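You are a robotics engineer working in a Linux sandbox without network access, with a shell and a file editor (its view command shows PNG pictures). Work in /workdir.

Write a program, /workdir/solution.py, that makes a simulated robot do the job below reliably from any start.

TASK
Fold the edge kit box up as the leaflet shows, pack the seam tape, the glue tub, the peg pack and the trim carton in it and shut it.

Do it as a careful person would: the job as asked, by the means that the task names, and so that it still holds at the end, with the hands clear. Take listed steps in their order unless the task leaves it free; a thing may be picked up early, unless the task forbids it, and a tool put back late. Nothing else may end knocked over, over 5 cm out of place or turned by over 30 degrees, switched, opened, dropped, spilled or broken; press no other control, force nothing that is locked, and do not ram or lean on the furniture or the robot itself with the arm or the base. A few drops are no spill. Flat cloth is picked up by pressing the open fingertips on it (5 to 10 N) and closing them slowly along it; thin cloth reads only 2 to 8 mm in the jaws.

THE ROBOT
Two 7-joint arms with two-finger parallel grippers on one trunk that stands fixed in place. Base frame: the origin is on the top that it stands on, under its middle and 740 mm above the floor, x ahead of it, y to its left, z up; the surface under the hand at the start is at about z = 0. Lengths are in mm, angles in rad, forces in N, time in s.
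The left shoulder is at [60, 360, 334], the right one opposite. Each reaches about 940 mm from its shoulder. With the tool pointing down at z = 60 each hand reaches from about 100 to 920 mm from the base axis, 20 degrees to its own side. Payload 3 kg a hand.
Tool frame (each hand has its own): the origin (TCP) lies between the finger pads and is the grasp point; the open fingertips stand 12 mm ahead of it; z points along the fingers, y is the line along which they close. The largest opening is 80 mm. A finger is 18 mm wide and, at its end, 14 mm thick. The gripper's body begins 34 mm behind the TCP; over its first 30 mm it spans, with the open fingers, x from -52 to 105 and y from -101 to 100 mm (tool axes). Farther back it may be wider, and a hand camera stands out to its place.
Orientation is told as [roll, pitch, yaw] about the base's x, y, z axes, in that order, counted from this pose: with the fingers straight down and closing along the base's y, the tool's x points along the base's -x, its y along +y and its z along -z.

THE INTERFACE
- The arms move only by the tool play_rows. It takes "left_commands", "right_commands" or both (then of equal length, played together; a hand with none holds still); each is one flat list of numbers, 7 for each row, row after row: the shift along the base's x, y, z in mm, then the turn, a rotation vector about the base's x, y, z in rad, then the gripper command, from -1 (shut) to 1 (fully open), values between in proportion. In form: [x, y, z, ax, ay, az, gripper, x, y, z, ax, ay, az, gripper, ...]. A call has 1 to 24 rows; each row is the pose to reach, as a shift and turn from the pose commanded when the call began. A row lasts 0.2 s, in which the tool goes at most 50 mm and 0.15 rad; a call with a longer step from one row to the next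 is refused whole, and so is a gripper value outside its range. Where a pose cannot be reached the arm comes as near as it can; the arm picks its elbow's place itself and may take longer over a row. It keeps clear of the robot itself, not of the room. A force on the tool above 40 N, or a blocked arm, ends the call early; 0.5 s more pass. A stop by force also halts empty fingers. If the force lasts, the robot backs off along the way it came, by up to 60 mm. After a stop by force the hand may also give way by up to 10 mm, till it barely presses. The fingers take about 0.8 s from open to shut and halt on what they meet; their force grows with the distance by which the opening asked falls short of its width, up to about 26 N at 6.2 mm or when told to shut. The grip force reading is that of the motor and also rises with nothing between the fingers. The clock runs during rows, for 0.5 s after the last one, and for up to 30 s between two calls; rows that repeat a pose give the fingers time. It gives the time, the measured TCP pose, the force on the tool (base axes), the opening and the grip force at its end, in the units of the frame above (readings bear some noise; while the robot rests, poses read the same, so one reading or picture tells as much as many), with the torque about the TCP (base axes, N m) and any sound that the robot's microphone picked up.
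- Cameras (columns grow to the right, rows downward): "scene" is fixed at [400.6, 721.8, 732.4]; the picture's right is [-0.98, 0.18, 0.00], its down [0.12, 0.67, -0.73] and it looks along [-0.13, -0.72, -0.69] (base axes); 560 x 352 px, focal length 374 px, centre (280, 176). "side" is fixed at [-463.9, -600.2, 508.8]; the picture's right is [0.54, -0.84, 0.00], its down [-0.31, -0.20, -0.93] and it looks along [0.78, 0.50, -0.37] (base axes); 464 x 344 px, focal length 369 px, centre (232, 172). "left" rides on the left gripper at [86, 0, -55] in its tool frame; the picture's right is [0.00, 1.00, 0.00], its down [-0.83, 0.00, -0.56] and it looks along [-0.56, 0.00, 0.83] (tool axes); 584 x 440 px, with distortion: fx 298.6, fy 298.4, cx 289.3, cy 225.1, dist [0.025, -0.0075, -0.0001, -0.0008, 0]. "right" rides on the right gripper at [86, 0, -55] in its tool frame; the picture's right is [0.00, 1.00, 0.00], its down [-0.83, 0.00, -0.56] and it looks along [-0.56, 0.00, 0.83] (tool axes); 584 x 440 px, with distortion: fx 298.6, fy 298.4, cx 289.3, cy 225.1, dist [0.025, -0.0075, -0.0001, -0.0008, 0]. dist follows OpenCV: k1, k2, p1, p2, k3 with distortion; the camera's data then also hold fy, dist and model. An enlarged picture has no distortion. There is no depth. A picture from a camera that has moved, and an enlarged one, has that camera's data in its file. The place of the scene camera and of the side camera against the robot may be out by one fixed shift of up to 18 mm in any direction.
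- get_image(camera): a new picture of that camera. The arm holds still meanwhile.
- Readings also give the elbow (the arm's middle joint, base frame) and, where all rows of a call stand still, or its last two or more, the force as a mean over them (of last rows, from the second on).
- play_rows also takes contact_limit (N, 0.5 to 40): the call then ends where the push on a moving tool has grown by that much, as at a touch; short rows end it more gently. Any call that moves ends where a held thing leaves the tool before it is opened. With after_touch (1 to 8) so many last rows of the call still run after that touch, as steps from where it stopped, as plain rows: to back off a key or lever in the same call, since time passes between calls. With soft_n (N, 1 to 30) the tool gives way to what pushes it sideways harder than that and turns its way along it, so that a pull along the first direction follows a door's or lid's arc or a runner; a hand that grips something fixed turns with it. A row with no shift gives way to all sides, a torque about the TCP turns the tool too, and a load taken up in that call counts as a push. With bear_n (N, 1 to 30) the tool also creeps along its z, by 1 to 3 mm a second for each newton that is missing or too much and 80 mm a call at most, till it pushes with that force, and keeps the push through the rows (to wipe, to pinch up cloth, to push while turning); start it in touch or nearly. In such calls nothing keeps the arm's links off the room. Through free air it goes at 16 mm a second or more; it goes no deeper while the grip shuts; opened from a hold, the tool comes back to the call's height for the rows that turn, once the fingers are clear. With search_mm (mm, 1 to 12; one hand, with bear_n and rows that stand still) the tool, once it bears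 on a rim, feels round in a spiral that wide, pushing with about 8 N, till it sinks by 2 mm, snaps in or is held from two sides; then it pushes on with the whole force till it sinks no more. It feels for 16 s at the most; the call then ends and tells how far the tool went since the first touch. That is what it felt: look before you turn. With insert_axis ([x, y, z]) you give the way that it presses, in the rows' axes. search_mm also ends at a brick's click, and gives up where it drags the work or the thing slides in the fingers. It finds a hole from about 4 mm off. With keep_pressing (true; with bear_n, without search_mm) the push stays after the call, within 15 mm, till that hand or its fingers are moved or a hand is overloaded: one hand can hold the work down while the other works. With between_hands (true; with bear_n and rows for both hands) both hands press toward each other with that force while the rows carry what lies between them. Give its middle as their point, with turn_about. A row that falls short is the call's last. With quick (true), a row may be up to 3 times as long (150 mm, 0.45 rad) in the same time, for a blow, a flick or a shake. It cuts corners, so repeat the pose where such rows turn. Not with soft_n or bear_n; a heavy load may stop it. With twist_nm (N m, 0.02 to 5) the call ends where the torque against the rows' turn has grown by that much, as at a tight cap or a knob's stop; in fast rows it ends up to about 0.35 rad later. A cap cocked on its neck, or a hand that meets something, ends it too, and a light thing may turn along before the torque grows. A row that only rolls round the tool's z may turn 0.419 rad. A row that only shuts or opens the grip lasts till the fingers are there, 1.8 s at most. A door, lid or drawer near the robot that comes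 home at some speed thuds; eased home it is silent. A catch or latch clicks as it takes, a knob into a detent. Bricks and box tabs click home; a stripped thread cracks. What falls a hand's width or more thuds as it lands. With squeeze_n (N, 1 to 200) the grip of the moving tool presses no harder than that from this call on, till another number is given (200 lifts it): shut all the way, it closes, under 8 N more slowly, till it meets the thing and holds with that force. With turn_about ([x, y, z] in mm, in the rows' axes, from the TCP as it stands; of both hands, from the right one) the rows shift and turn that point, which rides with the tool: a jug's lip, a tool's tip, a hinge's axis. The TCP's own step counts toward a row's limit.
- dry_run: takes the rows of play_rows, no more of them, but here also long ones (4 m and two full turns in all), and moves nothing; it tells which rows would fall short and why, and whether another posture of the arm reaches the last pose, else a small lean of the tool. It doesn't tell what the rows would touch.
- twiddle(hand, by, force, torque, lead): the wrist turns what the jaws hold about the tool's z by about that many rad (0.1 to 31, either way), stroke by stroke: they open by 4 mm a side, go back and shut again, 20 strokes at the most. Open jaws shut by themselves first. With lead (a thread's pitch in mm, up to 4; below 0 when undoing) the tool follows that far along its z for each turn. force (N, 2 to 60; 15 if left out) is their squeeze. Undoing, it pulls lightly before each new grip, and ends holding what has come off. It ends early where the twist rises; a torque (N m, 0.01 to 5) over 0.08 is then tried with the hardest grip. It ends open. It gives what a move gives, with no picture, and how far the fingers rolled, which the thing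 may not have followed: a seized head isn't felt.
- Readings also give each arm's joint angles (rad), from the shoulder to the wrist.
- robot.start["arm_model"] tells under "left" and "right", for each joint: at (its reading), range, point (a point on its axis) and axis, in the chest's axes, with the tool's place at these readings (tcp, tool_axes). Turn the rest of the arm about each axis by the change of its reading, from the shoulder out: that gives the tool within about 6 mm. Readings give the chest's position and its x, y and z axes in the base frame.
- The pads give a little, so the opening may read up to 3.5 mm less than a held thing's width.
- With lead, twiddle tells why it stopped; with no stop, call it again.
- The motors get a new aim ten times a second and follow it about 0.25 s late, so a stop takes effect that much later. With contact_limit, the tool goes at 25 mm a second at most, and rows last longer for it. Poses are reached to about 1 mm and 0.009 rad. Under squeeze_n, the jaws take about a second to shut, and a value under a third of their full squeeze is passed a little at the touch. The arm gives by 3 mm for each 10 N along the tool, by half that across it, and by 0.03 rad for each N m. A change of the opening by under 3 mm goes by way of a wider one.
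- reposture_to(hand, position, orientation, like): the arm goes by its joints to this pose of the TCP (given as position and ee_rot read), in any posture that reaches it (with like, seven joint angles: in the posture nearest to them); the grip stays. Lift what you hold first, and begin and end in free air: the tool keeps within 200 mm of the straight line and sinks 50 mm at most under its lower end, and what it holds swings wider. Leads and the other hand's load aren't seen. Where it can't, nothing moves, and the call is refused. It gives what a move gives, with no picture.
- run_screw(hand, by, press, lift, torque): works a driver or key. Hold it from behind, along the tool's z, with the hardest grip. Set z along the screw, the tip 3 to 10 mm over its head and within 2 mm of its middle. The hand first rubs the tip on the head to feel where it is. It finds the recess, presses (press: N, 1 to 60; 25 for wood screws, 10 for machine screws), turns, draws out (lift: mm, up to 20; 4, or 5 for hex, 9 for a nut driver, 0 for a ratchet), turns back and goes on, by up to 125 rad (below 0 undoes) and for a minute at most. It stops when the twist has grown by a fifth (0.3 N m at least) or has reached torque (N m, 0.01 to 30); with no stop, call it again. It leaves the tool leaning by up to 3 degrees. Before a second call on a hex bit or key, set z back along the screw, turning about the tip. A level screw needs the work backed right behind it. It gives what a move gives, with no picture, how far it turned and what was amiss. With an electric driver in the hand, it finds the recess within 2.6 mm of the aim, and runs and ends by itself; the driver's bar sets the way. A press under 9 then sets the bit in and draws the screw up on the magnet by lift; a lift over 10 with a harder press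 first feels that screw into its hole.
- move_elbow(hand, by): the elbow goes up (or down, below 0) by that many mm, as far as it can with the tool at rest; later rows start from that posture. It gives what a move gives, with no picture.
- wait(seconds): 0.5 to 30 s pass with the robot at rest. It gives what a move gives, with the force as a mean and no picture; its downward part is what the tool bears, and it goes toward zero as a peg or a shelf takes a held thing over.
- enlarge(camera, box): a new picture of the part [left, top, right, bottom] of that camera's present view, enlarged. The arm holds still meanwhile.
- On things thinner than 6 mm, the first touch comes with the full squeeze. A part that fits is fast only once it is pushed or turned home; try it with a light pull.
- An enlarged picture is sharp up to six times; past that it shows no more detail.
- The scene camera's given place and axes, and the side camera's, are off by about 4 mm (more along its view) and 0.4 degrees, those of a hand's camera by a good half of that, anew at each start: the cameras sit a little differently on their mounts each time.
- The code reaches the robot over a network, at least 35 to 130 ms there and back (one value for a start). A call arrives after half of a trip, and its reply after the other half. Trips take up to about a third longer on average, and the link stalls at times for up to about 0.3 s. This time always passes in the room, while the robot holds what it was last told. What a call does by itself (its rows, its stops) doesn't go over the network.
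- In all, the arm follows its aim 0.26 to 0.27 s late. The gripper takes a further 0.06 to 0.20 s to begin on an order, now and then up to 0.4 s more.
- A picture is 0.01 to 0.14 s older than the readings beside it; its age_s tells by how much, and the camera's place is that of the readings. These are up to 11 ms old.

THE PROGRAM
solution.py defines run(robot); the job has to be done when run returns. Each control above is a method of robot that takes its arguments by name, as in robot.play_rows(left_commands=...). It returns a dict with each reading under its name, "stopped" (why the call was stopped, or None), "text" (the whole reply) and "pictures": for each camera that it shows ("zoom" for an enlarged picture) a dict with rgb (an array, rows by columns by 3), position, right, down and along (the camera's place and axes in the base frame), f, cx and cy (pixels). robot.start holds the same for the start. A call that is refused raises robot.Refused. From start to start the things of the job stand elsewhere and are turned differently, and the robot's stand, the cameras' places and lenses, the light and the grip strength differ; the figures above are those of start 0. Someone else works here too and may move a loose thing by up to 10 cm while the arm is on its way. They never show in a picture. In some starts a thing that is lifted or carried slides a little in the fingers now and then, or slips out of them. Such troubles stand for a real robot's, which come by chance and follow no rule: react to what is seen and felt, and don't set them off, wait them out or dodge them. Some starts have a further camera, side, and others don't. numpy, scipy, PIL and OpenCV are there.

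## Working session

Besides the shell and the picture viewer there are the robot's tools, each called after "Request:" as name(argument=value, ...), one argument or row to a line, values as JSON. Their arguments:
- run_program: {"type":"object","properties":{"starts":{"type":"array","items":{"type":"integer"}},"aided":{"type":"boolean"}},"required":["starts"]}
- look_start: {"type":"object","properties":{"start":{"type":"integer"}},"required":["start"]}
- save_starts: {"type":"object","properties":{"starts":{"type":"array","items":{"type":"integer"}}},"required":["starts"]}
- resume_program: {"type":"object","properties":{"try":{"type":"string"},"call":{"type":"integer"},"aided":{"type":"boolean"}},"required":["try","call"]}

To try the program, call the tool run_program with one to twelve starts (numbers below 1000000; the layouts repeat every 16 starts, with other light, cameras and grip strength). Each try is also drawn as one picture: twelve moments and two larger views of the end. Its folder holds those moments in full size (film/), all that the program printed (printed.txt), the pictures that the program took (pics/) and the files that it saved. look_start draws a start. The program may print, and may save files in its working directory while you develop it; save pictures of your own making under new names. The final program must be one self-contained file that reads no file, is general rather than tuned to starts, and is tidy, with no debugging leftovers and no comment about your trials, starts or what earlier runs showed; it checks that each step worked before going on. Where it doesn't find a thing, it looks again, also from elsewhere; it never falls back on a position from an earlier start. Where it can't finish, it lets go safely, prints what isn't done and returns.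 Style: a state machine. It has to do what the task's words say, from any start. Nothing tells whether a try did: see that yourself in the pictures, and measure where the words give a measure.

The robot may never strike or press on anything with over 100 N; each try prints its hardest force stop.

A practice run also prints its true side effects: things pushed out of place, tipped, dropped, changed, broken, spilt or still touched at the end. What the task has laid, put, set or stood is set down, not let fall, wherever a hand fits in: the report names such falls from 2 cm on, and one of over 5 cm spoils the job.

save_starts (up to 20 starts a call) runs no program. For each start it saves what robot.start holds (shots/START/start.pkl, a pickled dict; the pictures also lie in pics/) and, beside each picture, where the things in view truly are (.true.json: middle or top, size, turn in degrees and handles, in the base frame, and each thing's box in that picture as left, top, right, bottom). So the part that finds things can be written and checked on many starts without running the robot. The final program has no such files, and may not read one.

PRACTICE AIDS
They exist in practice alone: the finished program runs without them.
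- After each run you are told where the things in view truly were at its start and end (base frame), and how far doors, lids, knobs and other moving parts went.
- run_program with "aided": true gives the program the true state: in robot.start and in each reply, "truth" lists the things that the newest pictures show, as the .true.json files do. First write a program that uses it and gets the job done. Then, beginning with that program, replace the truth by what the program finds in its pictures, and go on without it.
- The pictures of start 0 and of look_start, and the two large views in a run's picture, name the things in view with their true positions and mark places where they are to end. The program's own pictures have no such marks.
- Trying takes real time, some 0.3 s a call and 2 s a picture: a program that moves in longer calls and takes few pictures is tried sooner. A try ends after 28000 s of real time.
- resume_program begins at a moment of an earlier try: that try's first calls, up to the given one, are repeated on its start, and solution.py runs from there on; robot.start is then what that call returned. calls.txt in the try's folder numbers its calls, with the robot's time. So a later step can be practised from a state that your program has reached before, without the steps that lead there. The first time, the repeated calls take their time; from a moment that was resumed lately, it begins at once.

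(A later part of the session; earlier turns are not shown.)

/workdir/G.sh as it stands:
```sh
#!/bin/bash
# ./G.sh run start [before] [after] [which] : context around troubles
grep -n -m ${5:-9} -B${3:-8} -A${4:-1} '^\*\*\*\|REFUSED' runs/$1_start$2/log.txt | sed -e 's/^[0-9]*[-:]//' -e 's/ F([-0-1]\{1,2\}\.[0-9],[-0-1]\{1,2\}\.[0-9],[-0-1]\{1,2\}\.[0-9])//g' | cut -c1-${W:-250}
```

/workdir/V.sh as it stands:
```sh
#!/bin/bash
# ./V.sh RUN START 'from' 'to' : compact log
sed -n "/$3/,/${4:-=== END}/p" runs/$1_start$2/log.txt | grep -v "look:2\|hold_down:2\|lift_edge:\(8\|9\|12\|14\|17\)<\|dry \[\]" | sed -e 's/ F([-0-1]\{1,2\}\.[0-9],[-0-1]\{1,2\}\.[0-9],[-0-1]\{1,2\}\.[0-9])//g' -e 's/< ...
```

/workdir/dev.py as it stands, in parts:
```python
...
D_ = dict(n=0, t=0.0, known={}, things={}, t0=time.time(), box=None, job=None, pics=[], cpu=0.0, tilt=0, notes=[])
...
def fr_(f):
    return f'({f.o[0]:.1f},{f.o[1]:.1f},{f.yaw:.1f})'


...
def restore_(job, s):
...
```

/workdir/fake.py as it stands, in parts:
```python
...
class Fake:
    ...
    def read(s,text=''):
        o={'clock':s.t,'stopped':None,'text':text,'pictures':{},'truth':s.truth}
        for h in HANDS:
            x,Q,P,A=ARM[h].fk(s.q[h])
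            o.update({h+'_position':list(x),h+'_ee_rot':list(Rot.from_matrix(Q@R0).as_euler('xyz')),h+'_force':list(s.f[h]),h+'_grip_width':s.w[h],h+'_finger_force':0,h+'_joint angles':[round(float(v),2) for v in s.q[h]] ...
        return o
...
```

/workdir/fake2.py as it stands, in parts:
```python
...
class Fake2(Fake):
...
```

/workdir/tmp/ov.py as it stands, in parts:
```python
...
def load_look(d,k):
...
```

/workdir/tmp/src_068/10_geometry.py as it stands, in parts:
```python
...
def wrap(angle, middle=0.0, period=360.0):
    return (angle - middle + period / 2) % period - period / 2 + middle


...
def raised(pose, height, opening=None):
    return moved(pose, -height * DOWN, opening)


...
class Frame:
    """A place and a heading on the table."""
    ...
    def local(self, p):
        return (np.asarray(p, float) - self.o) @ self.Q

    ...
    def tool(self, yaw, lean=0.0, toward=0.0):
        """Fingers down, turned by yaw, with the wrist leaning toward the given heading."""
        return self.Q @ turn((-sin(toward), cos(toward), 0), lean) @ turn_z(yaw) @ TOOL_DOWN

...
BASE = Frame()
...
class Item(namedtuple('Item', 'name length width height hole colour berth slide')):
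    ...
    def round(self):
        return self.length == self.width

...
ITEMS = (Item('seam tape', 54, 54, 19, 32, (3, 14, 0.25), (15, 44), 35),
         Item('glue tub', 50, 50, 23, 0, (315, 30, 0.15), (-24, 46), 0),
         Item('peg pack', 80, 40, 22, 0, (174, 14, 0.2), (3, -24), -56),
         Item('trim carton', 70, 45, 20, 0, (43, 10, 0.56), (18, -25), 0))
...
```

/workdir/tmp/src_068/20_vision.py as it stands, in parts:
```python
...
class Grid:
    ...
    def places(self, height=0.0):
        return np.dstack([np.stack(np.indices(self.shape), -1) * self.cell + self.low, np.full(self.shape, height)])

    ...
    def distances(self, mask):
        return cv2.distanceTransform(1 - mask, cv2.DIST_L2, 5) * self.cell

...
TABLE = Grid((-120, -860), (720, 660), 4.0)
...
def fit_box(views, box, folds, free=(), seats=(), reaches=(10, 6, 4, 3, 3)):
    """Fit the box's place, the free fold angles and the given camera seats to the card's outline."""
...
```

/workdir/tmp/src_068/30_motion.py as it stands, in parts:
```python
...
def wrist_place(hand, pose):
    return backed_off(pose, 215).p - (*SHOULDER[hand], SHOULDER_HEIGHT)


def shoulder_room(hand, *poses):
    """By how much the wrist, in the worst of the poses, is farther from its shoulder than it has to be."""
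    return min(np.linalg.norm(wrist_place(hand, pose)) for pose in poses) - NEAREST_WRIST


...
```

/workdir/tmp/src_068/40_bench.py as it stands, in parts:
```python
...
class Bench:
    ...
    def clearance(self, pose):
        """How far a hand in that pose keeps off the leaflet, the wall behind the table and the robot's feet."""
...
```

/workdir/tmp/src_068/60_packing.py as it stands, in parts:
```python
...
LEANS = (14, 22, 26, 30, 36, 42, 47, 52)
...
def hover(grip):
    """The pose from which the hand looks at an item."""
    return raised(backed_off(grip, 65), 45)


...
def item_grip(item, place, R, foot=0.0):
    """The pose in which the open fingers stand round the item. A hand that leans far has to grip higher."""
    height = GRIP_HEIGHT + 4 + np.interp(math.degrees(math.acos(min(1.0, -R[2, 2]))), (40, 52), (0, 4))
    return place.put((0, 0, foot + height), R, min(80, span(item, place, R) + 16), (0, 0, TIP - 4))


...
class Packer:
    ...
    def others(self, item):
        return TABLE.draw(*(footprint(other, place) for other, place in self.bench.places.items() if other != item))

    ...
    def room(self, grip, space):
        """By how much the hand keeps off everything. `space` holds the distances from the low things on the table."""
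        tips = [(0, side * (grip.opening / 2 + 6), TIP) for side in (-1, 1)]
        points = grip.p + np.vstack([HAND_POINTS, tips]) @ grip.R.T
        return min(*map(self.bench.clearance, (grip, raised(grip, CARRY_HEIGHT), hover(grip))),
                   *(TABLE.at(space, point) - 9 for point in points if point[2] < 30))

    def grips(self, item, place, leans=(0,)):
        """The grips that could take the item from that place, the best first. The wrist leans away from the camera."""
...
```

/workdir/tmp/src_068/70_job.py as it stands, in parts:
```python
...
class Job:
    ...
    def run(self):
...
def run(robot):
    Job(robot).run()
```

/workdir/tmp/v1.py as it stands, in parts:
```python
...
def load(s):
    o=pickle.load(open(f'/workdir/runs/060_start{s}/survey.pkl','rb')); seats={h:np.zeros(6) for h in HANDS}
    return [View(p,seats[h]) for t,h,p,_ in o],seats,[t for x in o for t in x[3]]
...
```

```bash
cd /workdir; for s in 2 4 5 6 8 10; do echo "#### $s"; sed -n '/=== .*roll and lock/,/=== .*back ears/p' runs/068_start$s/log.txt | grep 'roll_front:\(1[6-9]\|20\)\|lift_edge:2[0-9]<roll\|lift_edge:19<roll' | sed -e 's/ L([^)]*) F([^)]*) w0\.[0-9]//' -e 's/<fold_front:4//' | cut -c1-200; done; ls runs/068_start6/ runs/068_start6/film | head -40
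```

```text
#### 2
271 t515 lift_edge:8<roll_front:16   R(-1.2,-203.2,6.2) F(0.3,0.6,-1.1) w79.5 |  (273.2,-16.9,27.1)
272 t517 lift_edge:9<roll_front:16   R(-1.9,-201.0,1.3) w79.5 |  (273.2,-16.9,27.1)
273 t517 lift_edge:9<roll_front:16   R(-1.7,-202.5,1.6) w79.5 |  (273.2,-16.9,27.1)
274 t518 lift_edge:9<roll_front:16   R(-1.7,-202.5,0.9) F(0.2,-0.4,2.1) w79.9 |  (273.2,-16.9,27.1)
275 t520 lift_edge:10<roll_front:16   R(-1.9,-201.1,1.0) w79.4 |  (273.2,-16.9,27.1) touch
276 t521 lift_edge:12<roll_front:16   R(-2.0,-197.9,0.7) F(-0.3,-5.2,2.0) w79.4 |  (273.2,-16.9,27.1)
277 t523 lift_edge:14<roll_front:16   R(-1.6,-196.3,2.3) F(-1.1,-5.9,0.2) w79.4 | FW=2 (273.0,-16.9,27.0)
278 t524 lift_edge:17<roll_front:16   R(-1.6,-197.4,2.7) F(0.7,-5.8,0.9) w79.8 |  (273.1,-16.5,27.4)
279 t526 lift_edge:21<roll_front:16   R(-1.6,-196.5,13.2) F(0.5,-4.3,0.9) w79.8 | IW=2 WT=3 FW=5 (272.9,-16.4,27.4)
280 t529 lift_edge:21<roll_front:16   R(-1.4,-191.7,32.7) F(0.8,-3.6,0.4) w79.7 | IW=7 WT=8 FW=11 (273.1,-16.2,27.3)
281 t532 lift_edge:21<roll_front:16   R(-2.3,-184.9,50.6) F(0.5,-0.9,-1.9) w79.7 | WT=9 FW=20 (273.0,-16.1,27.3)
282 t536 roll_front:17   R(45.0,-133.4,89.6) F(-0.1,-1.1,2.4) w79.4 | IW=10 WT=33 RFE=85 FW=71 LFE=86 RS=80 (272.9,-16.3,27.3)
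283 t539 roll_front:18   R(44.6,-93.5,55.4) F(0.3,0.5,6.2) w79.7 | RFE=96 WT=47 FW=90 IW=35 RS=82 LFE=96 (272.9,-16.3,27.4)
284 t544 roll_front:19   R(45.2,-76.7,47.0) F(2.0,1.1,3.2) w49.8 | RFE=93 WT=66 FW=88 LS=86 RS=86 LFE=93 (272.8,-16.3,27.4)
#### 4
243 t462 lift_edge:8<roll_front:16   R(1.0,-205.4,8.4) w79.9 |  (273.1,-18.0,27.1)
244 t464 lift_edge:9<roll_front:16   R(0.6,-203.7,2.1) F(0.5,0.7,0.7) w79.9 |  (273.1,-18.0,27.1)
245 t465 lift_edge:9<roll_front:16   R(0.1,-202.4,2.0) w79.9 |  (273.1,-18.0,27.1)
246 t466 lift_edge:9<roll_front:16   R(0.0,-201.4,1.0) w79.9 |  (273.1,-18.0,27.1)
247 t467 lift_edge:10<roll_front:16   R(-0.2,-198.8,1.2) F(-0.3,-1.2,0.5) w79.9 |  (273.1,-18.0,27.1) touch
248 t469 lift_edge:12<roll_front:16   R(-0.4,-198.1,1.2) F(-0.8,-6.6,0.2) w79.9 |  (272.8,-17.8,27.2)
249 t471 lift_edge:14<roll_front:16   R(-0.3,-196.3,3.2) F(-1.6,-5.3,0.2) w79.9 | FW=2 (272.9,-17.5,27.3)
250 t472 lift_edge:17<roll_front:16   R(0.3,-197.3,3.5) F(-0.9,-7.2,0.2) w79.9 |  (273.1,-17.2,27.4)
251 t474 lift_edge:21<roll_front:16   R(0.2,-196.0,13.8) F(1.7,-6.2,0.4) w79.9 | IW=3 WT=3 FW=5 (273.0,-16.9,27.5)
252 t476 lift_edge:21<roll_front:16   R(0.3,-191.7,33.5) F(-0.2,-1.9,0.2) w79.9 | IW=7 WT=8 FW=12 (273.0,-16.9,27.4)
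253 t479 lift_edge:21<roll_front:16   R(-0.7,-184.3,51.8) F(-0.8,-2.9,-0.2) w79.8 | IW=9 WT=10 FW=20 (272.9,-16.9,27.4)
254 t483 roll_front:17   R(45.3,-132.8,87.9) F(0.4,-2.1,1.8) w79.8 | IW=11 WT=36 LS=81 RFE=85 FW=69 RS=80 LFE=85 (272.8,-17.0,27.5)
255 t486 roll_front:18   R(45.4,-92.4,54.0) F(-1.1,0.7,5.4) w79.9 | RFE=95 WT=73 IW=17 FW=83 LS=85 RS=84 LFE=94 (273.0,-17.0,27.5)
256 t490 roll_front:19   R(46.0,-78.0,45.6) F(-1.3,-2.4,4.8) w49.9 | RFE=90 WT=92 IW=14 FW=80 LS=90 RS=90 LFE=89 (272.9,-17.0,27.4)
#### 5
238 t451 lift_edge:8<roll_front:16   R(-1.0,-203.2,5.5) w79.8 |  (273.3,-17.8,27.2)
239 t452 lift_edge:9<roll_front:16   R(-0.6,-201.2,0.7) F(0.0,-1.3,-0.6) w79.8 |  (273.3,-17.8,27.2)
240 t453 lift_edge:9<roll_front:16   R(-0.9,-201.9,0.9) w79.8 |  (273.3,-17.8,27.2)
241 t454 lift_edge:9<roll_front:16   R(-0.7,-202.0,2.0) w79.8 |  (273.3,-17.8,27.2)
242 t456 lift_edge:10<roll_front:16   R(-1.0,-199.0,2.0) F(-1.2,-0.2,0.3) w79.8 |  (273.3,-17.8,27.2) touch
243 t458 lift_edge:12<roll_front:16   R(-1.5,-197.9,1.8) F(0.1,-6.5,0.1) w79.7 |  (273.1,-17.8,27.3)
244 t460 lift_edge:14<roll_front:16   R(-0.5,-196.1,3.1) F(-0.6,-7.2,-0.5) w79.8 | FW=2 (273.0,-17.8,27.2)
245 t461 lift_edge:17<roll_front:16   R(-0.9,-196.9,3.2) F(1.2,-7.5,-0.8) w79.8 |  (273.1,-17.3,27.5)
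246 t463 lift_edge:21<roll_front:16   R(-0.7,-196.0,13.7) F(2.4,-6.7,0.1) w79.8 | IW=3 WT=3 FW=5 (273.0,-17.2,27.4)
247 t466 lift_edge:21<roll_front:16   R(-0.5,-191.7,32.8) F(-0.3,-4.2,0.6) w79.8 | IW=7 WT=8 FW=12 (272.9,-17.2,27.4)
248 t468 lift_edge:21<roll_front:16   R(-0.8,-184.1,50.9) F(0.4,-1.6,-0.6) w79.8 | IW=8 WT=9 FW=21 (273.0,-17.3,27.4)
249 t473 roll_front:17   R(44.6,-133.9,88.4) F(0.6,-1.7,-0.1) w79.7 | IW=6 LS=80 WT=19 RFE=88 FW=80 RS=81 LFE=87 (272.7,-17.1,27.4)
250 t476 roll_front:18   R(45.6,-93.3,55.3) F(-0.6,0.6,8.5) w80.2 | RFE=105 WT=54 FW=92 IW=23 LS=82 LFE=105 (272.9,-17.3,27.4)
251 t480 roll_front:19   R(46.6,-76.3,47.5) F(-0.7,-4.2,6.9) w49.1 | RFE=104 WT=75 IW=21 FW=91 LS=88 RS=88 LFE=104 (272.7,-17.1,27.3)
#### 6
208 t406 lift_edge:8<roll_front:16   R(-0.9,-203.5,7.1) F(-0.8,0.6,0.5) w80.2 |  (272.5,-18.8,27.2)
209 t408 lift_edge:9<roll_front:16   R(-1.1,-202.6,1.3) w80.2 |  (272.5,-18.8,27.2)
210 t408 lift_edge:9<roll_front:16   R(-1.2,-201.0,1.4) w80.2 |  (272.5,-18.8,27.2)
211 t409 lift_edge:9<roll_front:16   R(-1.3,-201.0,1.4) w80.2 |  (272.5,-18.8,27.2)
212 t411 lift_edge:10<roll_front:16   R(-1.1,-198.9,2.3) F(0.7,-1.3,0.0) w80.2 |  (272.5,-18.8,27.2) touch
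213 t413 lift_edge:12<roll_front:16   R(-1.1,-198.1,2.5) F(-0.1,-6.9,0.0) w80.2 |  (272.3,-18.8,27.2)
214 t415 lift_edge:14<roll_front:16   R(-0.5,-196.2,4.4) F(0.3,-7.0,0.2) w80.1 | FW=2 (272.2,-18.8,27.1)
215 t416 lift_edge:17<roll_front:16   R(-0.4,-197.3,3.6) F(0.3,-5.7,-0.3) w80.2 |  (272.3,-18.0,27.3)
216 t418 lift_edge:21<roll_front:16   R(-0.4,-196.4,14.1) F(0.8,-6.3,0.0) w80.2 | IW=3 WT=4 FW=5 (272.1,-18.0,27.4)
217 t421 lift_edge:21<roll_front:16   R(-0.2,-191.7,33.5) F(0.3,-4.0,0.3) w80.2 | IW=7 WT=8 FW=12 (272.1,-18.1,27.3)
218 t423 lift_edge:21<roll_front:16   R(-0.5,-184.4,52.2) F(-0.2,-0.6,-1.6) w80.2 | IW=9 WT=10 FW=20 (272.0,-18.0,27.3)
219 t428 roll_front:17   R(44.9,-131.9,88.4) F(0.2,-1.8,3.1) w80.1 | IW=10 WT=34 LS=80 RFE=85 FW=71 RS=80 LFE=85 (271.9,-18.4,27.2)
220 t431 roll_front:18   R(45.2,-91.9,54.7) F(-0.6,2.0,7.4) w80.2 | RFE=97 WT=43 FW=91 IW=40 RS=81 LFE=97 (271.9,-18.3,27.4)
221 t435 roll_front:19   R(45.3,-75.7,46.5) F(-0.2,-1.2,4.2) w50.1 | WT=54 IW=48 LS=84 RS=84 (271.9,-18.0,27.4)
#### 8
316 t590 lift_edge:8<roll_front:16   R(-1.0,-205.6,7.7) w79.8 |  (272.3,-17.3,27.2)
317 t591 lift_edge:9<roll_front:16   R(-1.0,-204.0,1.1) w79.8 |  (272.3,-17.3,27.2)
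318 t592 lift_edge:9<roll_front:16   R(-1.6,-201.9,2.6) w79.8 |  (272.3,-17.3,27.2)
319 t593 lift_edge:9<roll_front:16   R(-1.9,-203.0,1.3) w79.8 |  (272.3,-17.3,27.2)
320 t594 lift_edge:10<roll_front:16   R(-1.5,-200.7,1.0) F(0.5,-0.8,-0.8) w79.8 |  (272.3,-17.3,27.2) touch
321 t596 lift_edge:12<roll_front:16   R(-1.4,-198.3,0.8) F(0.1,-5.6,1.1) w79.8 |  (272.3,-17.3,27.2)
322 t598 lift_edge:14<roll_front:16   R(-0.7,-196.1,2.5) F(0.3,-7.2,-0.5) w79.8 | FW=2 (272.1,-17.3,27.0)
323 t599 lift_edge:17<roll_front:16   R(-0.4,-197.3,2.5) F(0.6,-6.3,0.0) w79.9 |  (272.3,-16.8,27.2)
324 t601 lift_edge:21<roll_front:16   R(-1.0,-196.3,13.4) F(2.9,-6.5,0.5) w80.2 | IW=3 WT=4 FW=5 (272.1,-16.7,27.4)
325 t604 lift_edge:21<roll_front:16   R(-1.0,-192.3,32.2) F(-0.0,-2.5,-0.8) w79.8 | IW=7 WT=8 FW=11 (272.1,-16.4,27.4)
326 t606 lift_edge:21<roll_front:16   R(-0.8,-185.0,50.7) w79.9 | IW=9 WT=10 FW=20 (272.0,-16.5,27.3)
327 t611 roll_front:17   R(45.9,-132.4,88.8) F(0.8,-1.0,1.8) w79.7 | IW=10 WT=35 LS=80 RFE=85 FW=70 RS=80 LFE=85 (271.8,-17.0,27.0)
328 t614 roll_front:18   R(46.1,-92.2,54.9) F(1.5,0.3,3.6) w79.9 | RFE=94 WT=73 IW=15 FW=84 LS=84 RS=84 LFE=94 (271.8,-17.0,27.0)
329 t618 roll_front:19   R(45.7,-76.6,45.7) F(-0.2,-1.5,3.2) w50.2 | WT=93 IW=10 LS=90 RS=90 (271.8,-16.9,27.0)
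#### 10
242 t467 lift_edge:8<roll_front:16   R(-3.4,-205.1,7.5) w79.8 |  (273.3,-17.8,27.2)
243 t468 lift_edge:9<roll_front:16   R(-3.0,-203.9,2.0) w79.8 |  (273.3,-17.8,27.2)
244 t469 lift_edge:9<roll_front:16   R(-3.3,-202.5,0.9) w79.8 |  (273.3,-17.8,27.2)
245 t470 lift_edge:9<roll_front:16   R(-1.7,-203.4,1.9) w79.8 |  (273.3,-17.8,27.2)
246 t471 lift_edge:10<roll_front:16   R(-1.0,-202.4,0.8) w79.8 |  (273.3,-17.8,27.2) touch
247 t473 lift_edge:12<roll_front:16   R(-1.0,-197.5,0.7) F(-0.0,-4.3,-0.1) w79.3 |  (273.3,-17.8,27.2)
248 t475 lift_edge:14<roll_front:16   R(-0.4,-196.0,3.3) F(-0.5,-5.7,0.0) w79.9 | FW=2 (273.2,-17.3,27.1)
249 t476 lift_edge:17<roll_front:16   R(-0.2,-197.0,3.3) F(1.3,-8.0,-0.3) w79.8 |  (273.1,-17.0,27.4)
250 t478 lift_edge:21<roll_front:16   R(-0.5,-196.3,13.4) F(2.8,-6.9,0.8) w80.0 | IW=3 WT=4 FW=5 (273.1,-16.7,27.4)
251 t481 lift_edge:21<roll_front:16   R(-0.2,-191.2,33.2) F(2.1,-2.8,0.2) w79.9 | IW=7 WT=8 FW=12 (273.1,-16.7,27.4)
252 t483 lift_edge:21<roll_front:16   R(-0.7,-184.2,50.8) F(1.5,-1.5,-0.6) w79.8 | IW=8 WT=9 FW=20 (273.0,-16.7,27.3)
253 t488 roll_front:17   R(45.4,-130.9,88.1) F(-0.7,-1.0,3.1) w79.7 | IW=11 LS=80 WT=36 RFE=85 FW=70 LFE=85 RS=79 (272.6,-17.7,27.1)
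254 t491 roll_front:18   R(45.8,-91.6,55.5) F(0.5,1.8,5.3) w80.1 | RFE=93 WT=47 IW=42 FW=86 RS=81 LFE=90 (272.5,-17.8,27.0)
255 t494 roll_front:19   R(45.7,-75.6,46.0) F(-1.1,-0.8,3.4) w50.1 | WT=52 IW=54 FW=89 LS=84 RS=84 LFE=94 (272.5,-17.7,27.0)
runs/068_start6/:
calls.txt
film
film.png
joints.txt
log.txt
looks.pkl
pics
printed.txt
snaps.pkl
solution.py

runs/068_start6/film:
00_0s.png
01_27s.png
02_52s.png
03_76s.png
04_100s.png
05_130s.png
06_157s.png
07_198s.png
08_249s.png
09_310s.png
10_395s.png
11_469s.png
```

```bash
cd /workdir; W=210 ./V.sh 068 0 'TROUBLE in clear the table: stopped' | cut -c1-230 | head -70; grep -h SPOT runs/068_start*/log.txt | grep -v inbox | awk '{print}' | sed -e 's/ pic .*//' | awk '{m=$0; sub(/.*moved\(/,"",m); sub(/\).*/,"",m); split(m,a,","); if (a[1]*a[1]+a[2]*a[2]>16) print}' | cut -c1-120 | head -40
```

```text
*** TROUBLE in clear the table: stopped in row 9 (right hand): the held thing left the tool; the commanded pose is now the measured one
40 let_go:8   R(-32,-354,39) w39.3 |  (215,85,26)
41 let_go:10   R(-25,-345,80) w39.3 |  (215,85,26)
42 let_go:11   R(-24,-346,107) w39.3 |  (215,85,26)
43 let_go:11   L(123,33,247) w79.9 R(-31,-271,247) w80.3 |  (215,85,26)
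44 let_go:11 reposture_to  R(-31,-270,248) w80.3 |  (215,85,26)
45 tour:4   L(309,170,308) w79.9 R(309,-170,307) w80.3 |  
46 tour:10   L(399,39,318) w79.9 R(400,-390,317) w80.3 |  
49 tour:10   L(322,-91,347) w79.9 R(323,-549,347) w80.3 |  
52 tour:10   L(323,309,316) w79.9 R(324,-29,316) w80.3 |  
55 tour:12   L(309,169,247) w79.9 R(309,-169,248) w80.3 |  
56 tour:12 reposture_to  L(309,169,247) w79.9 |  
57 tour:12 reposture_to  R(310,-170,248) w80.3 |  
  FIT ok 0.1s (214,84,26) n333 1.00 err(-0,0,-0) 
=== clear the table | call 61 real 111
62 get_at:3   L(319,225,318) w79.9 |  (215,85,26)
65 take:3   R(315,-252,116) w66.0 qr(0.38,-0.30,0.09,3.02,-0.36,0.56,-0.77) |  
  SPOT glue tub 1.63 (317,-268,0) moved(1,0) err(0,-1) 0 z[0, 23.0] tilt0
67 take:9   R(316,-265,36) w66.0 |  
68 take:10   R(316,-269,7) w66.0 |  
69 take:12   R(316,-269,7) w48.4 |  
70 convey:1   R(316,-269,40) w48.4 |  
71 convey:1   R(351,-252,39) w48.4 |  
72 lower:2   R(351,-252,15) w48.4 |  
73 lower:3   R(351,-252,7) w48.4 |   touch
74 release:1   R(351,-252,7) w65.8 |  
75 set_down:11   R(352,-237,115) w65.8 |  
  SPOT glue tub 1.63 (351,-251,0) moved(-1,1) err(0,0) 0 z[0, 23.0] tilt0
77 withdraw:1   R(351,-237,185) w65.8 |  
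78 fetch:8   R(309,-170,247) w79.6 |  
79 fetch:8 reposture_to  R(310,-170,247) w79.6 |  
81 take:3   R(350,-251,117) w66.1 |  
  SPOT glue tub 1.63 (351,-252,0) moved(0,-1) err(0,-1) 0 z[0, 23.0] tilt0
83 take:9   R(350,-252,35) w66.1 |  
84 take:10   R(350,-251,7) w66.1 |  
85 take:12   R(350,-252,7) w48.8 |  
86 convey:1   R(351,-251,39) w48.8 |  
87 convey:1   R(456,-375,39) w48.8 |  
88 lower:2   R(455,-375,15) w48.8 |  
89 lower:3   R(456,-376,7) w48.8 |   touch
90 release:1   R(456,-376,7) w65.5 |  
91 set_down:11   R(455,-375,117) w65.5 |  
  SPOT glue tub 1.57 (456,-376,0) moved(0,0) err(0,-1) 0 z[0, 23.0] tilt0
93 withdraw:1   R(364,-375,186) w65.5 |  
96 take:3   R(191,-164,112) w69.4 |  
  SPOT seam tape 1.83 (191,-188,0) moved(-1,0) err(0,1) 0 z[0, 19.0] tilt0
98 take:9   R(190,-182,35) w69.4 |  
99 take:10   R(190,-188,7) w69.4 |  
100 take:12   R(190,-188,7) w55.0 |  
101 convey:1   R(190,-188,39) w55.0 qr(0.41,0.02,0.55,3.02,-0.51,0.49,-0.11) |  
102 convey:1   R(302,-168,39) w55.0 |  
103 lower:2   R(303,-169,16) w55.0 |  
104 lower:3   R(303,-168,7) w55.0 |   touch
105 release:1   R(303,-168,7) w69.9 |  
106 set_down:11   R(304,-145,112) w69.9 |  
  SPOT seam tape 1.84 (303,-169,0) moved(-1,-1) err(0,0) 0 z[0, 19.0] tilt0
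108 withdraw:1   R(304,-145,182) w69.9 |  
109 fetch:8   R(310,-170,248) w79.9 |  
110 fetch:8 reposture_to  R(310,-170,247) w79.9 |  
112 take:3   R(302,-169,118) w70.1 qr(0.65,-0.26,0.02,3.01,0.01,0.38,-0.91) |  
  SPOT seam tape 1.89 (303,-169,0) moved(0,0) err(0,0) 0 z[0, 19.0] tilt0
114 take:9   R(302,-169,36) w70.1 |  
115 take:10   R(303,-169,7) w70.1 |  
116 take:12   R(303,-169,7) w54.7 |  
117 convey:1   R(303,-168,39) w54.7 |  
118 convey:1   R(452,-311,39) w54.7 |  
119 lower:2   R(451,-311,15) w54.7 |  
120 lower:3   R(451,-311,7) w54.7 |   touch
121 release:1   R(451,-311,7) w69.8 |  
122 set_down:11   R(451,-312,117) w69.8 |  
  SPOT glue tub 1.65 (141.0,-576.0,0.0) moved(1.0,-4.0) err(0.0,0.0) 0 z[0.0, 23.0] tilt0
  SPOT trim carton 1.81 (2.0,-225.0,-27.0) moved(-6.0,-1.0) err(-1.0,-2.0) 1 z[0.0, 20.0] tilt0
  SPOT glue tub 1.70 (421.0,-132.0,0.0) moved(1.0,-4.0) err(0.0,-1.0) 0 z[0.0, 23.0] tilt0
  SPOT seam tape 1.81 (338.0,-11.0,0.0) moved(2.0,9.0) err(0.0,2.0) 0 z[3.0, 22.0] tilt0
  SPOT peg pack 1.69 (492.0,-75.0,-16.0) moved(4.0,-3.0) err(1.0,0.0) 1 z[0.0, 22.0] tilt0
  SPOT glue tub 1.63 (266.0,-102.0,0.0) moved(14.0,14.0) err(0.0,0.0) 0 z[0.0, 23.0] tilt0
  SPOT peg pack 1.64 (79.0,-573.0,8.0) moved(-1.0,-5.0) err(0.0,0.0) -1 z[0.0, 22.0] tilt0
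  SPOT trim carton 1.64 (59.0,-201.0,0.0) moved(-5.0,-1.0) err(0.0,-1.0) -1 z[0.0, 20.0] tilt0
```

```bash
cd /workdir; W=200 ./V.sh 068 5 '=== shut the lid' | head -24; python3 tmp/ov.py 068 5 list | tail -12; cat tmp/ov.py
```

```text
=== shut the lid | call 532 real 1261
533 hold_side:4   R(85,-44,83) w35.9 |  (314,-60,-9)
534 hold_side:5   R(86,-44,23) w35.9 |  (314,-59,-9)
535 hold_side:6   R(86,-44,23) w2.7 |  (313,-59,-9)
536 raise_lid:15   L(-35,288,181) w60.2 ql(0.22,-0.57,0.13,3.03,0.65,0.73,-1.92) |  (313,-59,-9)
537 raise_lid:16   L(-35,279,92) w60.2 |  (313,-59,-9)
538 raise_lid:17   L(-9,57,152) w60.2 | LID=17 (313,-59,-9)
539 raise_lid:17   L(-10,45,141) w60.3 | LID=25 BW=90 (313,-60,-9)
540 shut_lid:19   L(-15,34,122) F(0,0,2) w49.5 | LID=37 (313,-60,-9)
541 let_go:1   R(86,-44,23) w32.1 |  (313,-60,-9)
542 shut_lid:21   R(35,-131,105) w0.0 |  (313,-60,-9)
543 shut_lid:22   L(-15,7,86) w49.5 | LID=65 (312,-63,-8)
  FIT FAILED 0.4s (273,-44,75) n3 0.05 err(-41,12,84) BW=78/90 LID=58/65
*** TROUBLE in shut the lid: the box is not where it was
546 let_go:10   L(-14,24,125) w49.6 | LID=47 BW=85 (311,-67,-9)
547 let_go:10   R(40,-138,142) w0.0 qr(0.88,-0.40,-0.65,3.01,0.69,0.54,-1.75) |  (311,-67,-9)
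548 let_go:11   L(-39,235,247) w80.0 R(14,-102,249) w79.7 | LID=31 (311,-67,-8)
549 let_go:11 reposture_to  L(-38,234,248) w80.0 |  (311,-67,-8)
550 let_go:11 reposture_to  R(14,-101,247) w79.7 |  (311,-67,-8)
  FIT ok 0.1s (312,-66,-8) n205 0.87 err(0,1,-0) BW=49/85 LID=30/31
=== shut the lid | call 552 real 1318
553 hold_side:4   R(87,-43,84) w36.5 |  (311,-67,-8)
554 hold_side:5   R(86,-43,24) w36.5 | BW=48 (312,-67,-9)
555 hold_side:6   R(86,-43,24) w2.8 |  (312,-67,-9)
21 look:3<pack:22 (465, 'right')
22 look:3<pack:22 (486, 'right')
23 look:3<pack:22 (511, 'right')
24 look:3<pack:22 (532, 'right')
25 glance:2<shut_lid:24 (545, 'right')
26 look:3<recover:6 (552, 'right')
27 glance:2<shut_lid:24 (564, 'right')
28 look:3<recover:6 (571, 'right')
29 look:3<bring:23 (581, 'right')
30 glance:2<shut_lid:24 (593, 'right')
31 look:3<recover:6 (600, 'right')
32 glance:2<shut_lid:24 (612, 'right')
"""ov.py RUN START k : overlay of look number k"""
import sys,pickle,json,glob; sys.path.insert(0,'/workdir')
exec(''.join(open(p).read() for p in sorted(glob.glob('/workdir/src/[1-4]*.py'))))
def load_look(d,k):
    L=pickle.load(open(d+'/looks.pkl','rb'))[k]; views=[]; imgs=[]
    off=0
    files=sorted(glob.glob(d+'/pics/*.png'),key=lambda f:int(f.split('/')[-1].split('_')[0]))
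    calls=[int(l.split()[0]) for l in open(d+'/calls.txt') if 'get_image' in l]
    allp=[]
    for n,cam in L['pics']:
        f=files[calls.index(n)-len(calls)]; assert cam in f,f
        j=json.load(open(f[:-4]+'.json')); j['rgb']=cv2.imread(f)[...,::-1]
        views.append(View(j,L['seats'][cam])); imgs.append(j['rgb'][...,::-1].copy())
    return L,views,imgs
OFF=0
if __name__=='__main__':
    d=f'/workdir/runs/{sys.argv[1]}_start{sys.argv[2]}'
    if sys.argv[3]=='list':
        for k,L in enumerate(pickle.load(open(d+'/looks.pkl','rb'))): print(k,L['at'],L['pics'][-1])
        sys.exit()
    OFF=int(sys.argv[4]) if len(sys.argv)>4 else 0
    L,views,imgs=load_look(d,int(sys.argv[3]))
    box=Frame(*L['true']); folds={k:v for k,v in L['known'].items() if k in PANELS}
    for v,im in zip(views,imgs):
        i,nrm,uv,vis=v.edges(box,folds,4); P=v.project(rims(box,folds)[0])
        for p in P[vis]: cv2.circle(im,tuple(np.int32(p)),2,(0,0,255),-1)
        for p in uv: cv2.circle(im,tuple(np.int32(p)),2,(0,255,0),-1)
    cv2.imwrite('/workdir/tmp/ov.png',np.hstack(imgs))
```

```bash
cd /workdir; python3 tmp/ov.py 068 5 25; W=230 ./G.sh 068 0 8 3 2 | tail -14; W=150 ./V.sh 068 5 '=== shut the lid' | grep 'FIT\|shut_lid:22'
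```

```text
42 t69 let_go:11<recover:1   R(-24.3,-346.3,107.8) w39.3 |  (215.8,85.1,26.8)
-
132 t211 take:9<fetch:2   R(81.2,-218.4,41.3) w55.8 |  
133 t214 take:10<fetch:2   R(82.2,-239.0,13.2) w55.8 |  
134 t216 take:12<fetch:2   R(82.3,-238.9,13.1) w39.5 |  
135 t218 convey:1<take:15   R(84.0,-239.1,44.3) F(6.9,0.4,-3.7) w39.5 |  
136 t221 convey:1<set_down:4   R(311.3,-179.0,45.0) w39.5 |  
137 t223 lower:2<set_down:5   R(311.6,-179.7,33.8) w39.5 |   touch
138 t224 convey:1<set_down:6   R(312.3,-178.3,45.5) w39.5 |  
139 t228 convey:1<set_down:4   R(385.2,174.9,46.7) w39.5 ql(0.18,-0.68,-0.35,2.67,-0.24,1.13,-1.05) qr(1.13,1.46,0.15,0.44,-0.54,2.08,-0.46) |   row 16: the arm is stretched; short by 15.0 mm and 0.0 rad)
*** TROUBLE in clear the table: a pose is out of reach
140 t230 put_aside:4<let_go:3   R(189.7,1.8,30.6) w9.6 ql(0.18,-0.68,-0.35,2.67,-0.24,1.13,-1.05) qr(1.19,1.46,-0.09,0.48,-0.32,2.02,-0.49) |  (215.7,85.1,26.9) row 7: the arm is stretched; short by 4.0 mm and 0.0 rad) STOP stoppe
*** TROUBLE in recovery: a pose is out of reach
141 t232 let_go:8<recover:1   R(189.6,1.8,30.8) w29.4 |  (215.7,85.1,26.9)
543 shut_lid:22   L(-15,7,86) w49.5 | LID=65 (312,-63,-8)
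  FIT FAILED 0.4s (273,-44,75) n3 0.05 err(-41,12,84) BW=78/90 LID=58/65
  FIT ok 0.1s (312,-66,-8) n205 0.87 err(0,1,-0) BW=49/85 LID=30/31
562 shut_lid:22   L(-14,6,86) w49.5 | LID=65 BW=90 (311,-68,-8)
  FIT FAILED 0.4s (300,-47,40) n1 0.01 err(-14,18,49) BW=54/90 LID=47/65
  FIT ok 0.1s (311,-69,-8) n204 0.85 err(0,1,-0) BW=49/84 LID=32/34
  FIT ok 0.1s (314,-61,-9) n202 0.87 err(-0,1,0) BW=49/48 LID=33/33
591 shut_lid:22   L(-14,5,87) w49.7 | LID=65 BW=90 (313,-62,-9)
  FIT FAILED 0.3s (298,-55,50) n9 0.10 err(-15,4,60) BW=84/90 LID=49/65
  FIT ok 0.1s (313,-62,-8) n201 0.85 err(-0,1,0) BW=49/84 LID=34/35
610 shut_lid:22   L(-15,6,86) w50.2 | LID=67 BW=89 (313,-64,-8)
  FIT FAILED 0.4s (327,-83,75) n6 0.08 err(16,-16,84) BW=81/89 LID=68/67
```

View /workdir/tmp/ov.png

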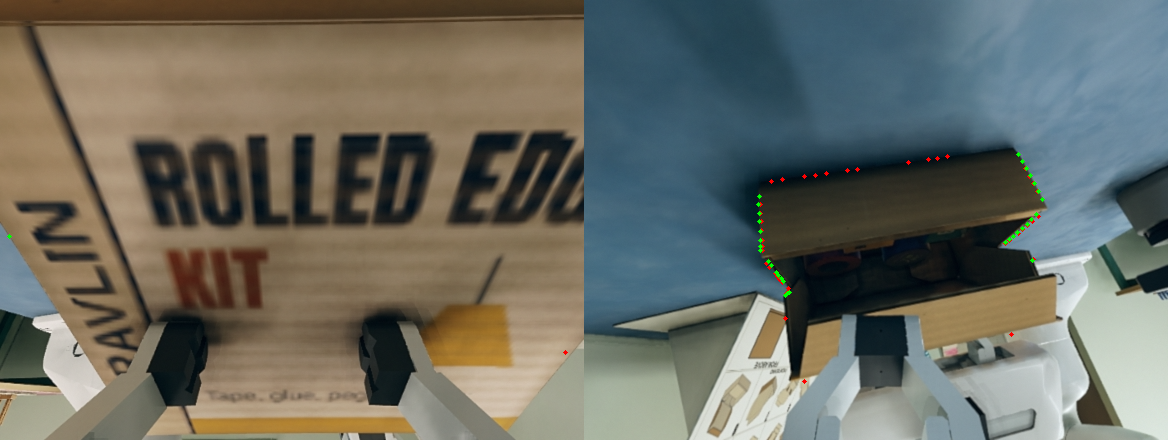

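```bash
cd /workdir; python3 tmp/ov.py 067 11 list | tail -3; cat > tmp/g1.py <<'E'
import sys; sys.argv=['x']; exec(open('/workdir/tmp/ov.py').read().split("if __name__")[0])
for d,ks in (('068_start5',(25,27,30,32)),('067_start11',None)):
    d='/workdir/runs/'+d
    if ks is None: ks=[k for k,L in enumerate(pickle.load(open(d+'/looks.pkl','rb'))) if 'glance' in L['at'] and 'shut' in L['at']]
    for k in ks:
        L,views,imgs=load_look(d,k); T=Frame(*L['true']); B=Frame(*L['box'])
        print(k,'prior err',T.local(B.o)[:2].round(1),round(B.yaw-T.yaw,1))
        for free in ((),('lid',),('back wall','lid')):
          for reaches in ((10,6,4,3,3),):
            f=fit_box(views,B,L['folds'],free,reaches=reaches)
            print('   ',free,T.local(f.box.o)[:2].round(1),round(f.box.yaw-T.yaw,1),f.matched,round(f.share,2))
E
python3 tmp/g1.py
```

```text
0 glance:2<shut_lid:24 (519, 'right')
1 look:3<shut_lid:40 (536, 'right')
25 prior err [1.4 3.8] -0.6
    () [ 1.4 -2.3] -1.3 21 0.4
    ('lid',) [-0.7 -0.5] 1.5 27 0.45
    ('back wall', 'lid') [-0.1 -1. ] 0.6 24 0.4
27 prior err [0.4 2.3] -0.1
    () [-0.1 -1.2] 0.4 21 0.57
    ('lid',) [-0.2 -1.1] 0.6 21 0.54
    ('back wall', 'lid') [-0.4 -0.9] 0.8 21 0.55
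30 prior err [0.6 1.5] 0.0
    () [ 0.1 -1.3] 0.7 21 0.53
    ('lid',) [-0.4 -0.9] 1.2 24 0.53
    ('back wall', 'lid') [-0.3 -1. ] 1.1 24 0.48
32 prior err [-0.1  1.9] -0.1
    () [ 2.4 -3.8] -2.6 21 0.4
    ('lid',) [ 0.1 -1.6] 0.3 23 0.51
    ('back wall', 'lid') [ 2.6 -3.7] -2.9 23 0.52
0 prior err [1.4 3.8] -0.4
    () [ 1.2 -1.7] 0.5 55 0.79
    ('lid',) [ 1.4 -1.5] 0.4 51 0.73
    ('back wall', 'lid') [ 1.4 -1.5] 0.3 53 0.77
```

```bash
cd /workdir; W=200 ./V.sh 068 0 '=== clear the table' | head -32; python3 - <<'E'
import pickle
for s in pickle.load(open('/workdir/runs/068_start0/snaps.pkl','rb')): print(s['state'],s['n'],{k:tuple(round(x) for x in v) for k,v in s['places'].items()})
E
ls runs/068_start0/film
```

```text
=== clear the table | call 15 real 25
16 get_at:3   L(319,225,318) w79.9 |  (215,85,26)
18 take:3   R(404,-227,117) w61.0 |  
  SPOT trim carton 1.61 (406,-227,-33) moved(2,1) err(0,0) -1 z[0, 20.0] tilt0
20 take:9   R(406,-227,35) w61.0 |  
21 take:10   R(406,-226,7) w61.0 |  
22 take:12   R(406,-226,7) w44.0 |  
23 convey:1   R(406,-226,39) w44.0 |  
24 convey:1   R(371,-368,39) w44.0 |  
25 lower:2   R(371,-367,14) w44.0 |  
26 lower:3   R(372,-367,7) w44.0 |   touch
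27 release:1   R(372,-367,7) w61.2 |  
28 set_down:11   R(371,-368,116) w61.2 |  
  SPOT trim carton 1.60 (372,-368,-90) moved(0,0) err(0,0) -1 z[0, 20.0] tilt0
30 withdraw:1   R(365,-368,187) w61.2 |  
33 take:3   R(270,-257,113) w66.2 qr(0.79,-0.33,-0.23,3.02,-0.47,0.79,-0.34) |  
  SPOT glue tub 1.61 (266,-282,0) moved(2,-2) err(0,-1) 0 z[0, 23.0] tilt0
35 take:9   R(267,-277,36) w66.2 qr(0.79,0.04,-0.35,3.01,-0.71,0.44,-0.18) |  
36 take:10   R(266,-283,8) w66.2 |  
37 take:12   R(266,-283,8) w48.6 |  
38 convey:1   R(269,-280,40) w48.6 qr(0.77,0.02,-0.35,3.01,-0.71,0.46,-0.19) |  
39 convey:1   R(346,-246,39) w19.0 |   STOP stopped in row 9 (right hand): the held thing left the tool; the commanded pose is now the measured one
*** TROUBLE in clear the table: stopped in row 9 (right hand): the held thing left the tool; the commanded pose is now the measured one
40 let_go:8   R(-32,-354,39) w39.3 |  (215,85,26)
41 let_go:10   R(-25,-345,80) w39.3 |  (215,85,26)
42 let_go:11   R(-24,-346,107) w39.3 |  (215,85,26)
43 let_go:11   L(123,33,247) w79.9 R(-31,-271,247) w80.3 |  (215,85,26)
44 let_go:11 reposture_to  R(-31,-270,248) w80.3 |  (215,85,26)
45 tour:4   L(309,170,308) w79.9 R(309,-170,307) w80.3 |  
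46 tour:10   L(399,39,318) w79.9 R(400,-390,317) w80.3 |  
49 tour:10   L(322,-91,347) w79.9 R(323,-549,347) w80.3 |  
52 tour:10   L(323,309,316) w79.9 R(324,-29,316) w80.3 |  
find everything 0 {}
clear the table 15 {'seam tape': (192, -188, 0), 'glue tub': (264, -280, 0), 'peg pack': (84, -236, -90), 'trim carton': (404, -228, -30)}
clear the table 61 {'seam tape': (192, -188, 0), 'glue tub': (316, -268, 0), 'peg pack': (84, -236, -90), 'trim carton': (372, -368, -90)}
00_0s.png
01_18s.png
02_36s.png
03_53s.png
04_72s.png
05_93s.png
06_104s.png
07_123s.png
08_149s.png
09_176s.png
10_209s.png
11_235s.png
```

```bash
cd /workdir; python3 - <<'E'
import cv2,numpy as np,glob
a=[cv2.imread(f) for f in sorted(glob.glob('/workdir/runs/068_start0/film/*'))[-2:]]
print(a[0].shape)
cv2.imwrite('/workdir/tmp/v.png',np.hstack(a))
E
grep -n '^12[5-9]\|^13[0-2]\|SPOT peg' runs/068_start0/log.txt | cut -c1-200; cat Q.py | head -30
```

```text
(400, 640, 3)
114:125 can_follow:3<get_at:9 dry [('right hand would fall short', "row 9, 10 (row 9: the arm would meet the robot's body; short by 26.0 mm and 0.0 rad; no clear posture reaches the last pose from her
115:126 can_follow:3<get_at:9 dry [('right hand would fall short', "row 9, 10 (row 9: the arm would meet the robot's body; short by 5.0 mm and 0.0 rad; another posture of the arm reaches the last pose
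116:127 can_follow:3<get_at:9 dry [('right hand would fall short', "row 8, 9, 10 (row 8: the arm would meet the robot's body; short by 12.0 mm and 0.0 rad; no clear posture reaches the last pose from 
117:128 can_follow:3<get_at:9 dry []
118:129 can_follow:3<get_at:11 dry []
119:130 t209 take:3<fetch:2   R(84.4,-187.7,97.7) F(-1.6,0.0,-0.2) w55.8 |  
120:  SPOT peg pack 1.51 (82.0,-236.0,-87.0) moved(-2.0,0.0) err(-1.0,-1.0) 1 z[0.0, 22.0] tilt0 pic [(131, 'right')]
121:132 t211 take:9<fetch:2   R(81.2,-218.4,41.3) F(-0.4,0.9,-0.2) w55.8 |  
"""Q.py RUN START [from] [to] : joint angles and arm gaps per call"""
import sys; sys.path.insert(0,'/workdir')
import numpy as np, armsim
a=int(sys.argv[3]) if len(sys.argv)>3 else 0; b=int(sys.argv[4]) if len(sys.argv)>4 else 9999; lim=float(sys.argv[5]) if len(sys.argv)>5 else 999
for l in open(f'/workdir/runs/{sys.argv[1]}_start{sys.argv[2]}/joints.txt'):
    w=l.split(); n=int(w[0]); q=np.array(w[2:],float)
    if a<=n<=b:
        g=armsim.gap(q[:7],q[7:])
        if g[0]<lim: print(n,w[1],f'{g[0]:.0f}',*g[1:],np.round(q[:7],1),np.round(q[7:],1))
```

View /workdir/tmp/v.png

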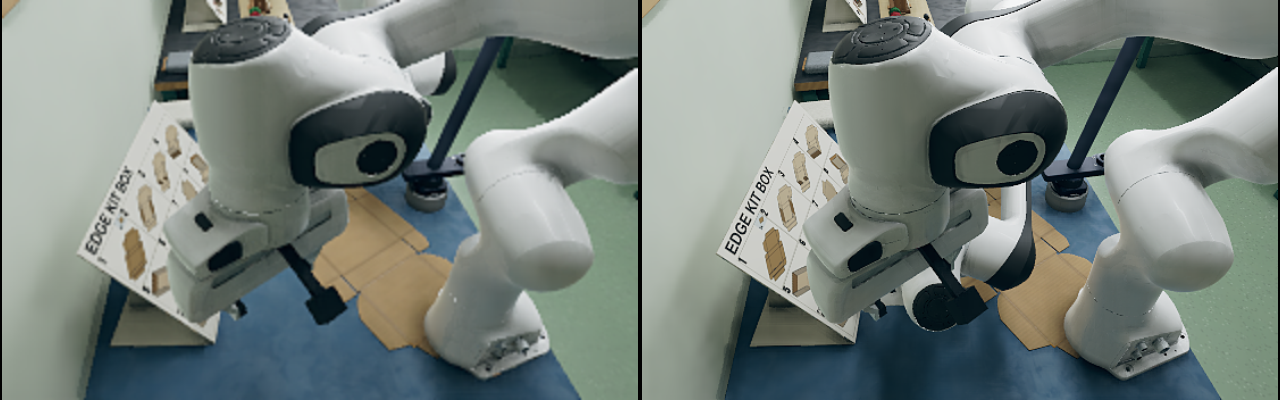

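```bash
cd /workdir; cat tmp/d1.py | head -30; grep -n 'leaflet\|dry\|TROUBLE' runs/068_start1/log.txt | cut -c1-220 | head; grep -n 'leaflet' runs/068_start8/log.txt | cut -c1-200; W=220 ./G.sh 068 8 4 0 1
```

```text
import sys,os; sys.path.insert(0,'/workdir')
exec(open('/workdir/fake2.py').read().split("if __name__")[0])
STOP_AT_='clear the table'
r=Fake2(3); r.wall=712; r.show=0; run(r); job=D_['job']; P=job.packer; B=job.bench
for it,f in zip((ITEMS[0],ITEMS[1],ITEMS[3]),((464,-256),(496,-172),(544,-244))): B.places[it]=Frame(*f,90)
it=ITEMS[2]
pl=B.places[it]; print(fr_(pl))
for yaw in pl.yaw+np.array([0,180]):
    for lean in (0,8,14,18,22,26,30,36,42):
        g=item_grip(it,pl,BASE.tool(yaw,lean,yaw))
        print(round(yaw),lean,[round(v) for v in (shoulder_room('right',g,raised(g,32)),shoulder_room('right',hover(g)),shoulder_room('right',backed_off(g,70)),B.clearance(g),B.clearance(raised(g,32)),B.clearance(hover(g)),B.clearance(backed_off(g,70)))])
for g in P.grips(it,pl,LEANS):
    path=P.approach(g)+[descent(g),g]
    print(round(yaw_of(g.R)),np.round([B.clearance(x) for x in P.arms.rows('right',path,40,15)]),P.arms.reaches('right',path), P.handy_spot(it,g.R))
    pl2=P.handy_spot(it,g.R); print(fr_(pl2))
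    path=P.approach(g)+[descent(g),g,raised(g,32),raised(item_grip(it,pl2,g.R),32)]
    print(np.round([B.clearance(x) for x in P.arms.rows('right',path,40,15)]),P.arms.reaches('right',path))
    path=P.approach(g)+[descent(g),g,raised(g,32),*haul(it,raised(g,32),pl2)]
    for k in range(len(path)): print(k,np.round(path[k].p),round(yaw_of(path[k].R)),round(shoulder_room('right',path[k])),P.arms.reaches('right',path[:k+1]))
9:  leaflet (572.0,-220.0,-3.0) wall 720.0 seam tape(248.0,-512.0,0.0) glue tub(140.0,-572.0,0.0) peg pack(408.0,-484.0,-50.0) trim carton(256.0,-624.0,-80.0)
12:16 can_follow:3<get_at:9 dry []
13:17 can_follow:3<get_at:11 dry []
28:32 can_follow:3<get_at:9 dry []
29:33 can_follow:3<get_at:11 dry []
45:*** TROUBLE in clear the table: the hand does not get at the peg pack
57:*** TROUBLE in clear the table: the hand does not get at the peg pack
65:*** TROUBLE in recovery: the trim carton is not found
75:*** TROUBLE in clear the table: the hand does not get at the peg pack
9:  leaflet (568.0,168.0,0.0) wall 680.0 seam tape(336.0,-268.0,0.0) glue tub(100.0,-52.0,0.0) peg pack(216.0,-152.0,0.0) trim carton(64.0,-200.0,0.0)
16 can_follow:3<get_at:6 dry []
17 t24 take:3<get_at:7   R(337.8,-266.9,117.9) w70.0 qr(0.92,-0.39,-0.80,3.03,-0.65,0.47,-0.83) |  
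  SPOT seam tape 1.87 (334.0,-270.0,0.0) moved(-2.0,-2.0) err(0.0,0.0) 0 z[0.0, 19.0] tilt0 pic [(18, 'right')]
19 t26 take:9<get_at:7   R(335.7,-270.6,59.9) w70.0 ql(0.22,-0.68,-0.39,2.66,-0.26,1.13,-1.03) qr(1.65,-0.06,-1.49,3.03,-0.47,0.12,-0.94) |  
*** TROUBLE in clear the table: a pose is out of reach
```

```bash
cd /workdir; cat > tmp/d4.py <<'E'
import sys,os; sys.path.insert(0,'/workdir')
exec(open('/workdir/fake2.py').read().split("if __name__")[0])
STOP_AT_='clear the table'
r=Fake2(1); r.show=0; run(r); job=D_['job']; P=job.packer; B=job.bench
s=pickle.load(open('/workdir/runs/068_start1/snaps.pkl','rb'))[2]; restore_(job,s)
it=ITEMS[2]; pl=B.places[it]; print(fr_(pl),fr_(B.leaflet),{i.name:fr_(f) for i,f in B.places.items()})
space=TABLE.distances(P.others(it))
for yaw in pl.yaw+np.array([0,180]):
    for lean in (0,14,22,30,42):
        g=item_grip(it,pl,BASE.tool(yaw,lean,yaw)); x,y,_=wrist_place('right',g)
        print(round(yaw),lean,round(wrap(yaw - math.degrees(math.atan2(y, x)) - 45)),[round(v) for v in (shoulder_room('right',g,raised(g,32),hover(g)),B.clearance(g),B.clearance(raised(g,32)),B.clearance(hover(g)),P.room(g,space))])
print(len(P.grips(it,pl,LEANS)))
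E
python3 tmp/d4.py; python3 - <<'E'
import json
for x in json.load(open(__import__('glob').glob('/workdir/shots/1/*scene*.true.json')[0] if __import__('glob').glob('/workdir/shots/1/*scene*.true.json') else __import__('glob').glob('/workdir/shots/1/pics/*scene*.true.json')[0])):
    if 'leaf' in x['name']: print(x)
E
```

```text
      ^^^^^^^^^^^^^^^^^^^^^^^^^^^^^^^^^^^^^^^^^^^^^^^^^^^^^^^^^^^^^^^^^^^^^^^^^^^^^^^^^^
  File "/workdir/tmp/fk/fk_src.py", line 1707, in call_
    reply = plain_call_(self, control, **arguments)
  File "/workdir/tmp/fk/fk_src.py", line 522, in call
    return getattr(self.robot, control)(**arguments)
           ~~~~~~~~~~~~~~~~~~~~~~~~~~~~^^^^^^^^^^^^^
  File "<string>", line 65, in play_rows
  File "/workdir/fake.py", line 40, in play_rows
    if i%2 or i==n-1: s.note()
                      ~~~~~~^^
  File "<string>", line 44, in note
AttributeError: 'Fake2' object has no attribute 'wall'

(408.0,-484.0,-50.0) (572.0,-220.0,-3.0) {'seam tape': '(360.0,-588.0,0.0)', 'glue tub': '(464.0,-588.0,0.0)', 'peg pack': '(408.0,-484.0,-50.0)', 'trim carton': '(256.0,-628.0,-80.0)'}
-50 0 -75 [80, -1, -1, 17, -1]
-50 14 -72 [133, -2, 6, 18, -2]
-50 22 -70 [161, -6, 6, 16, -6]
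-50 30 -68 [189, -10, 1, 11, -10]
-50 42 -67 [229, -6, -6, 26, -9]
130 0 105 [80, -1, -1, 17, -1]
130 14 100 [21, -9, -3, 36, -9]
130 22 97 [-8, -10, 2, 45, -10]
130 30 93 [-33, -5, 6, 54, -5]
130 42 87 [-56, 1, 13, 64, 1]
0Traceback (most recent call last):
  File "<stdin>", line 3, in <module>
TypeError: string indices must be integers, not 'str'
```

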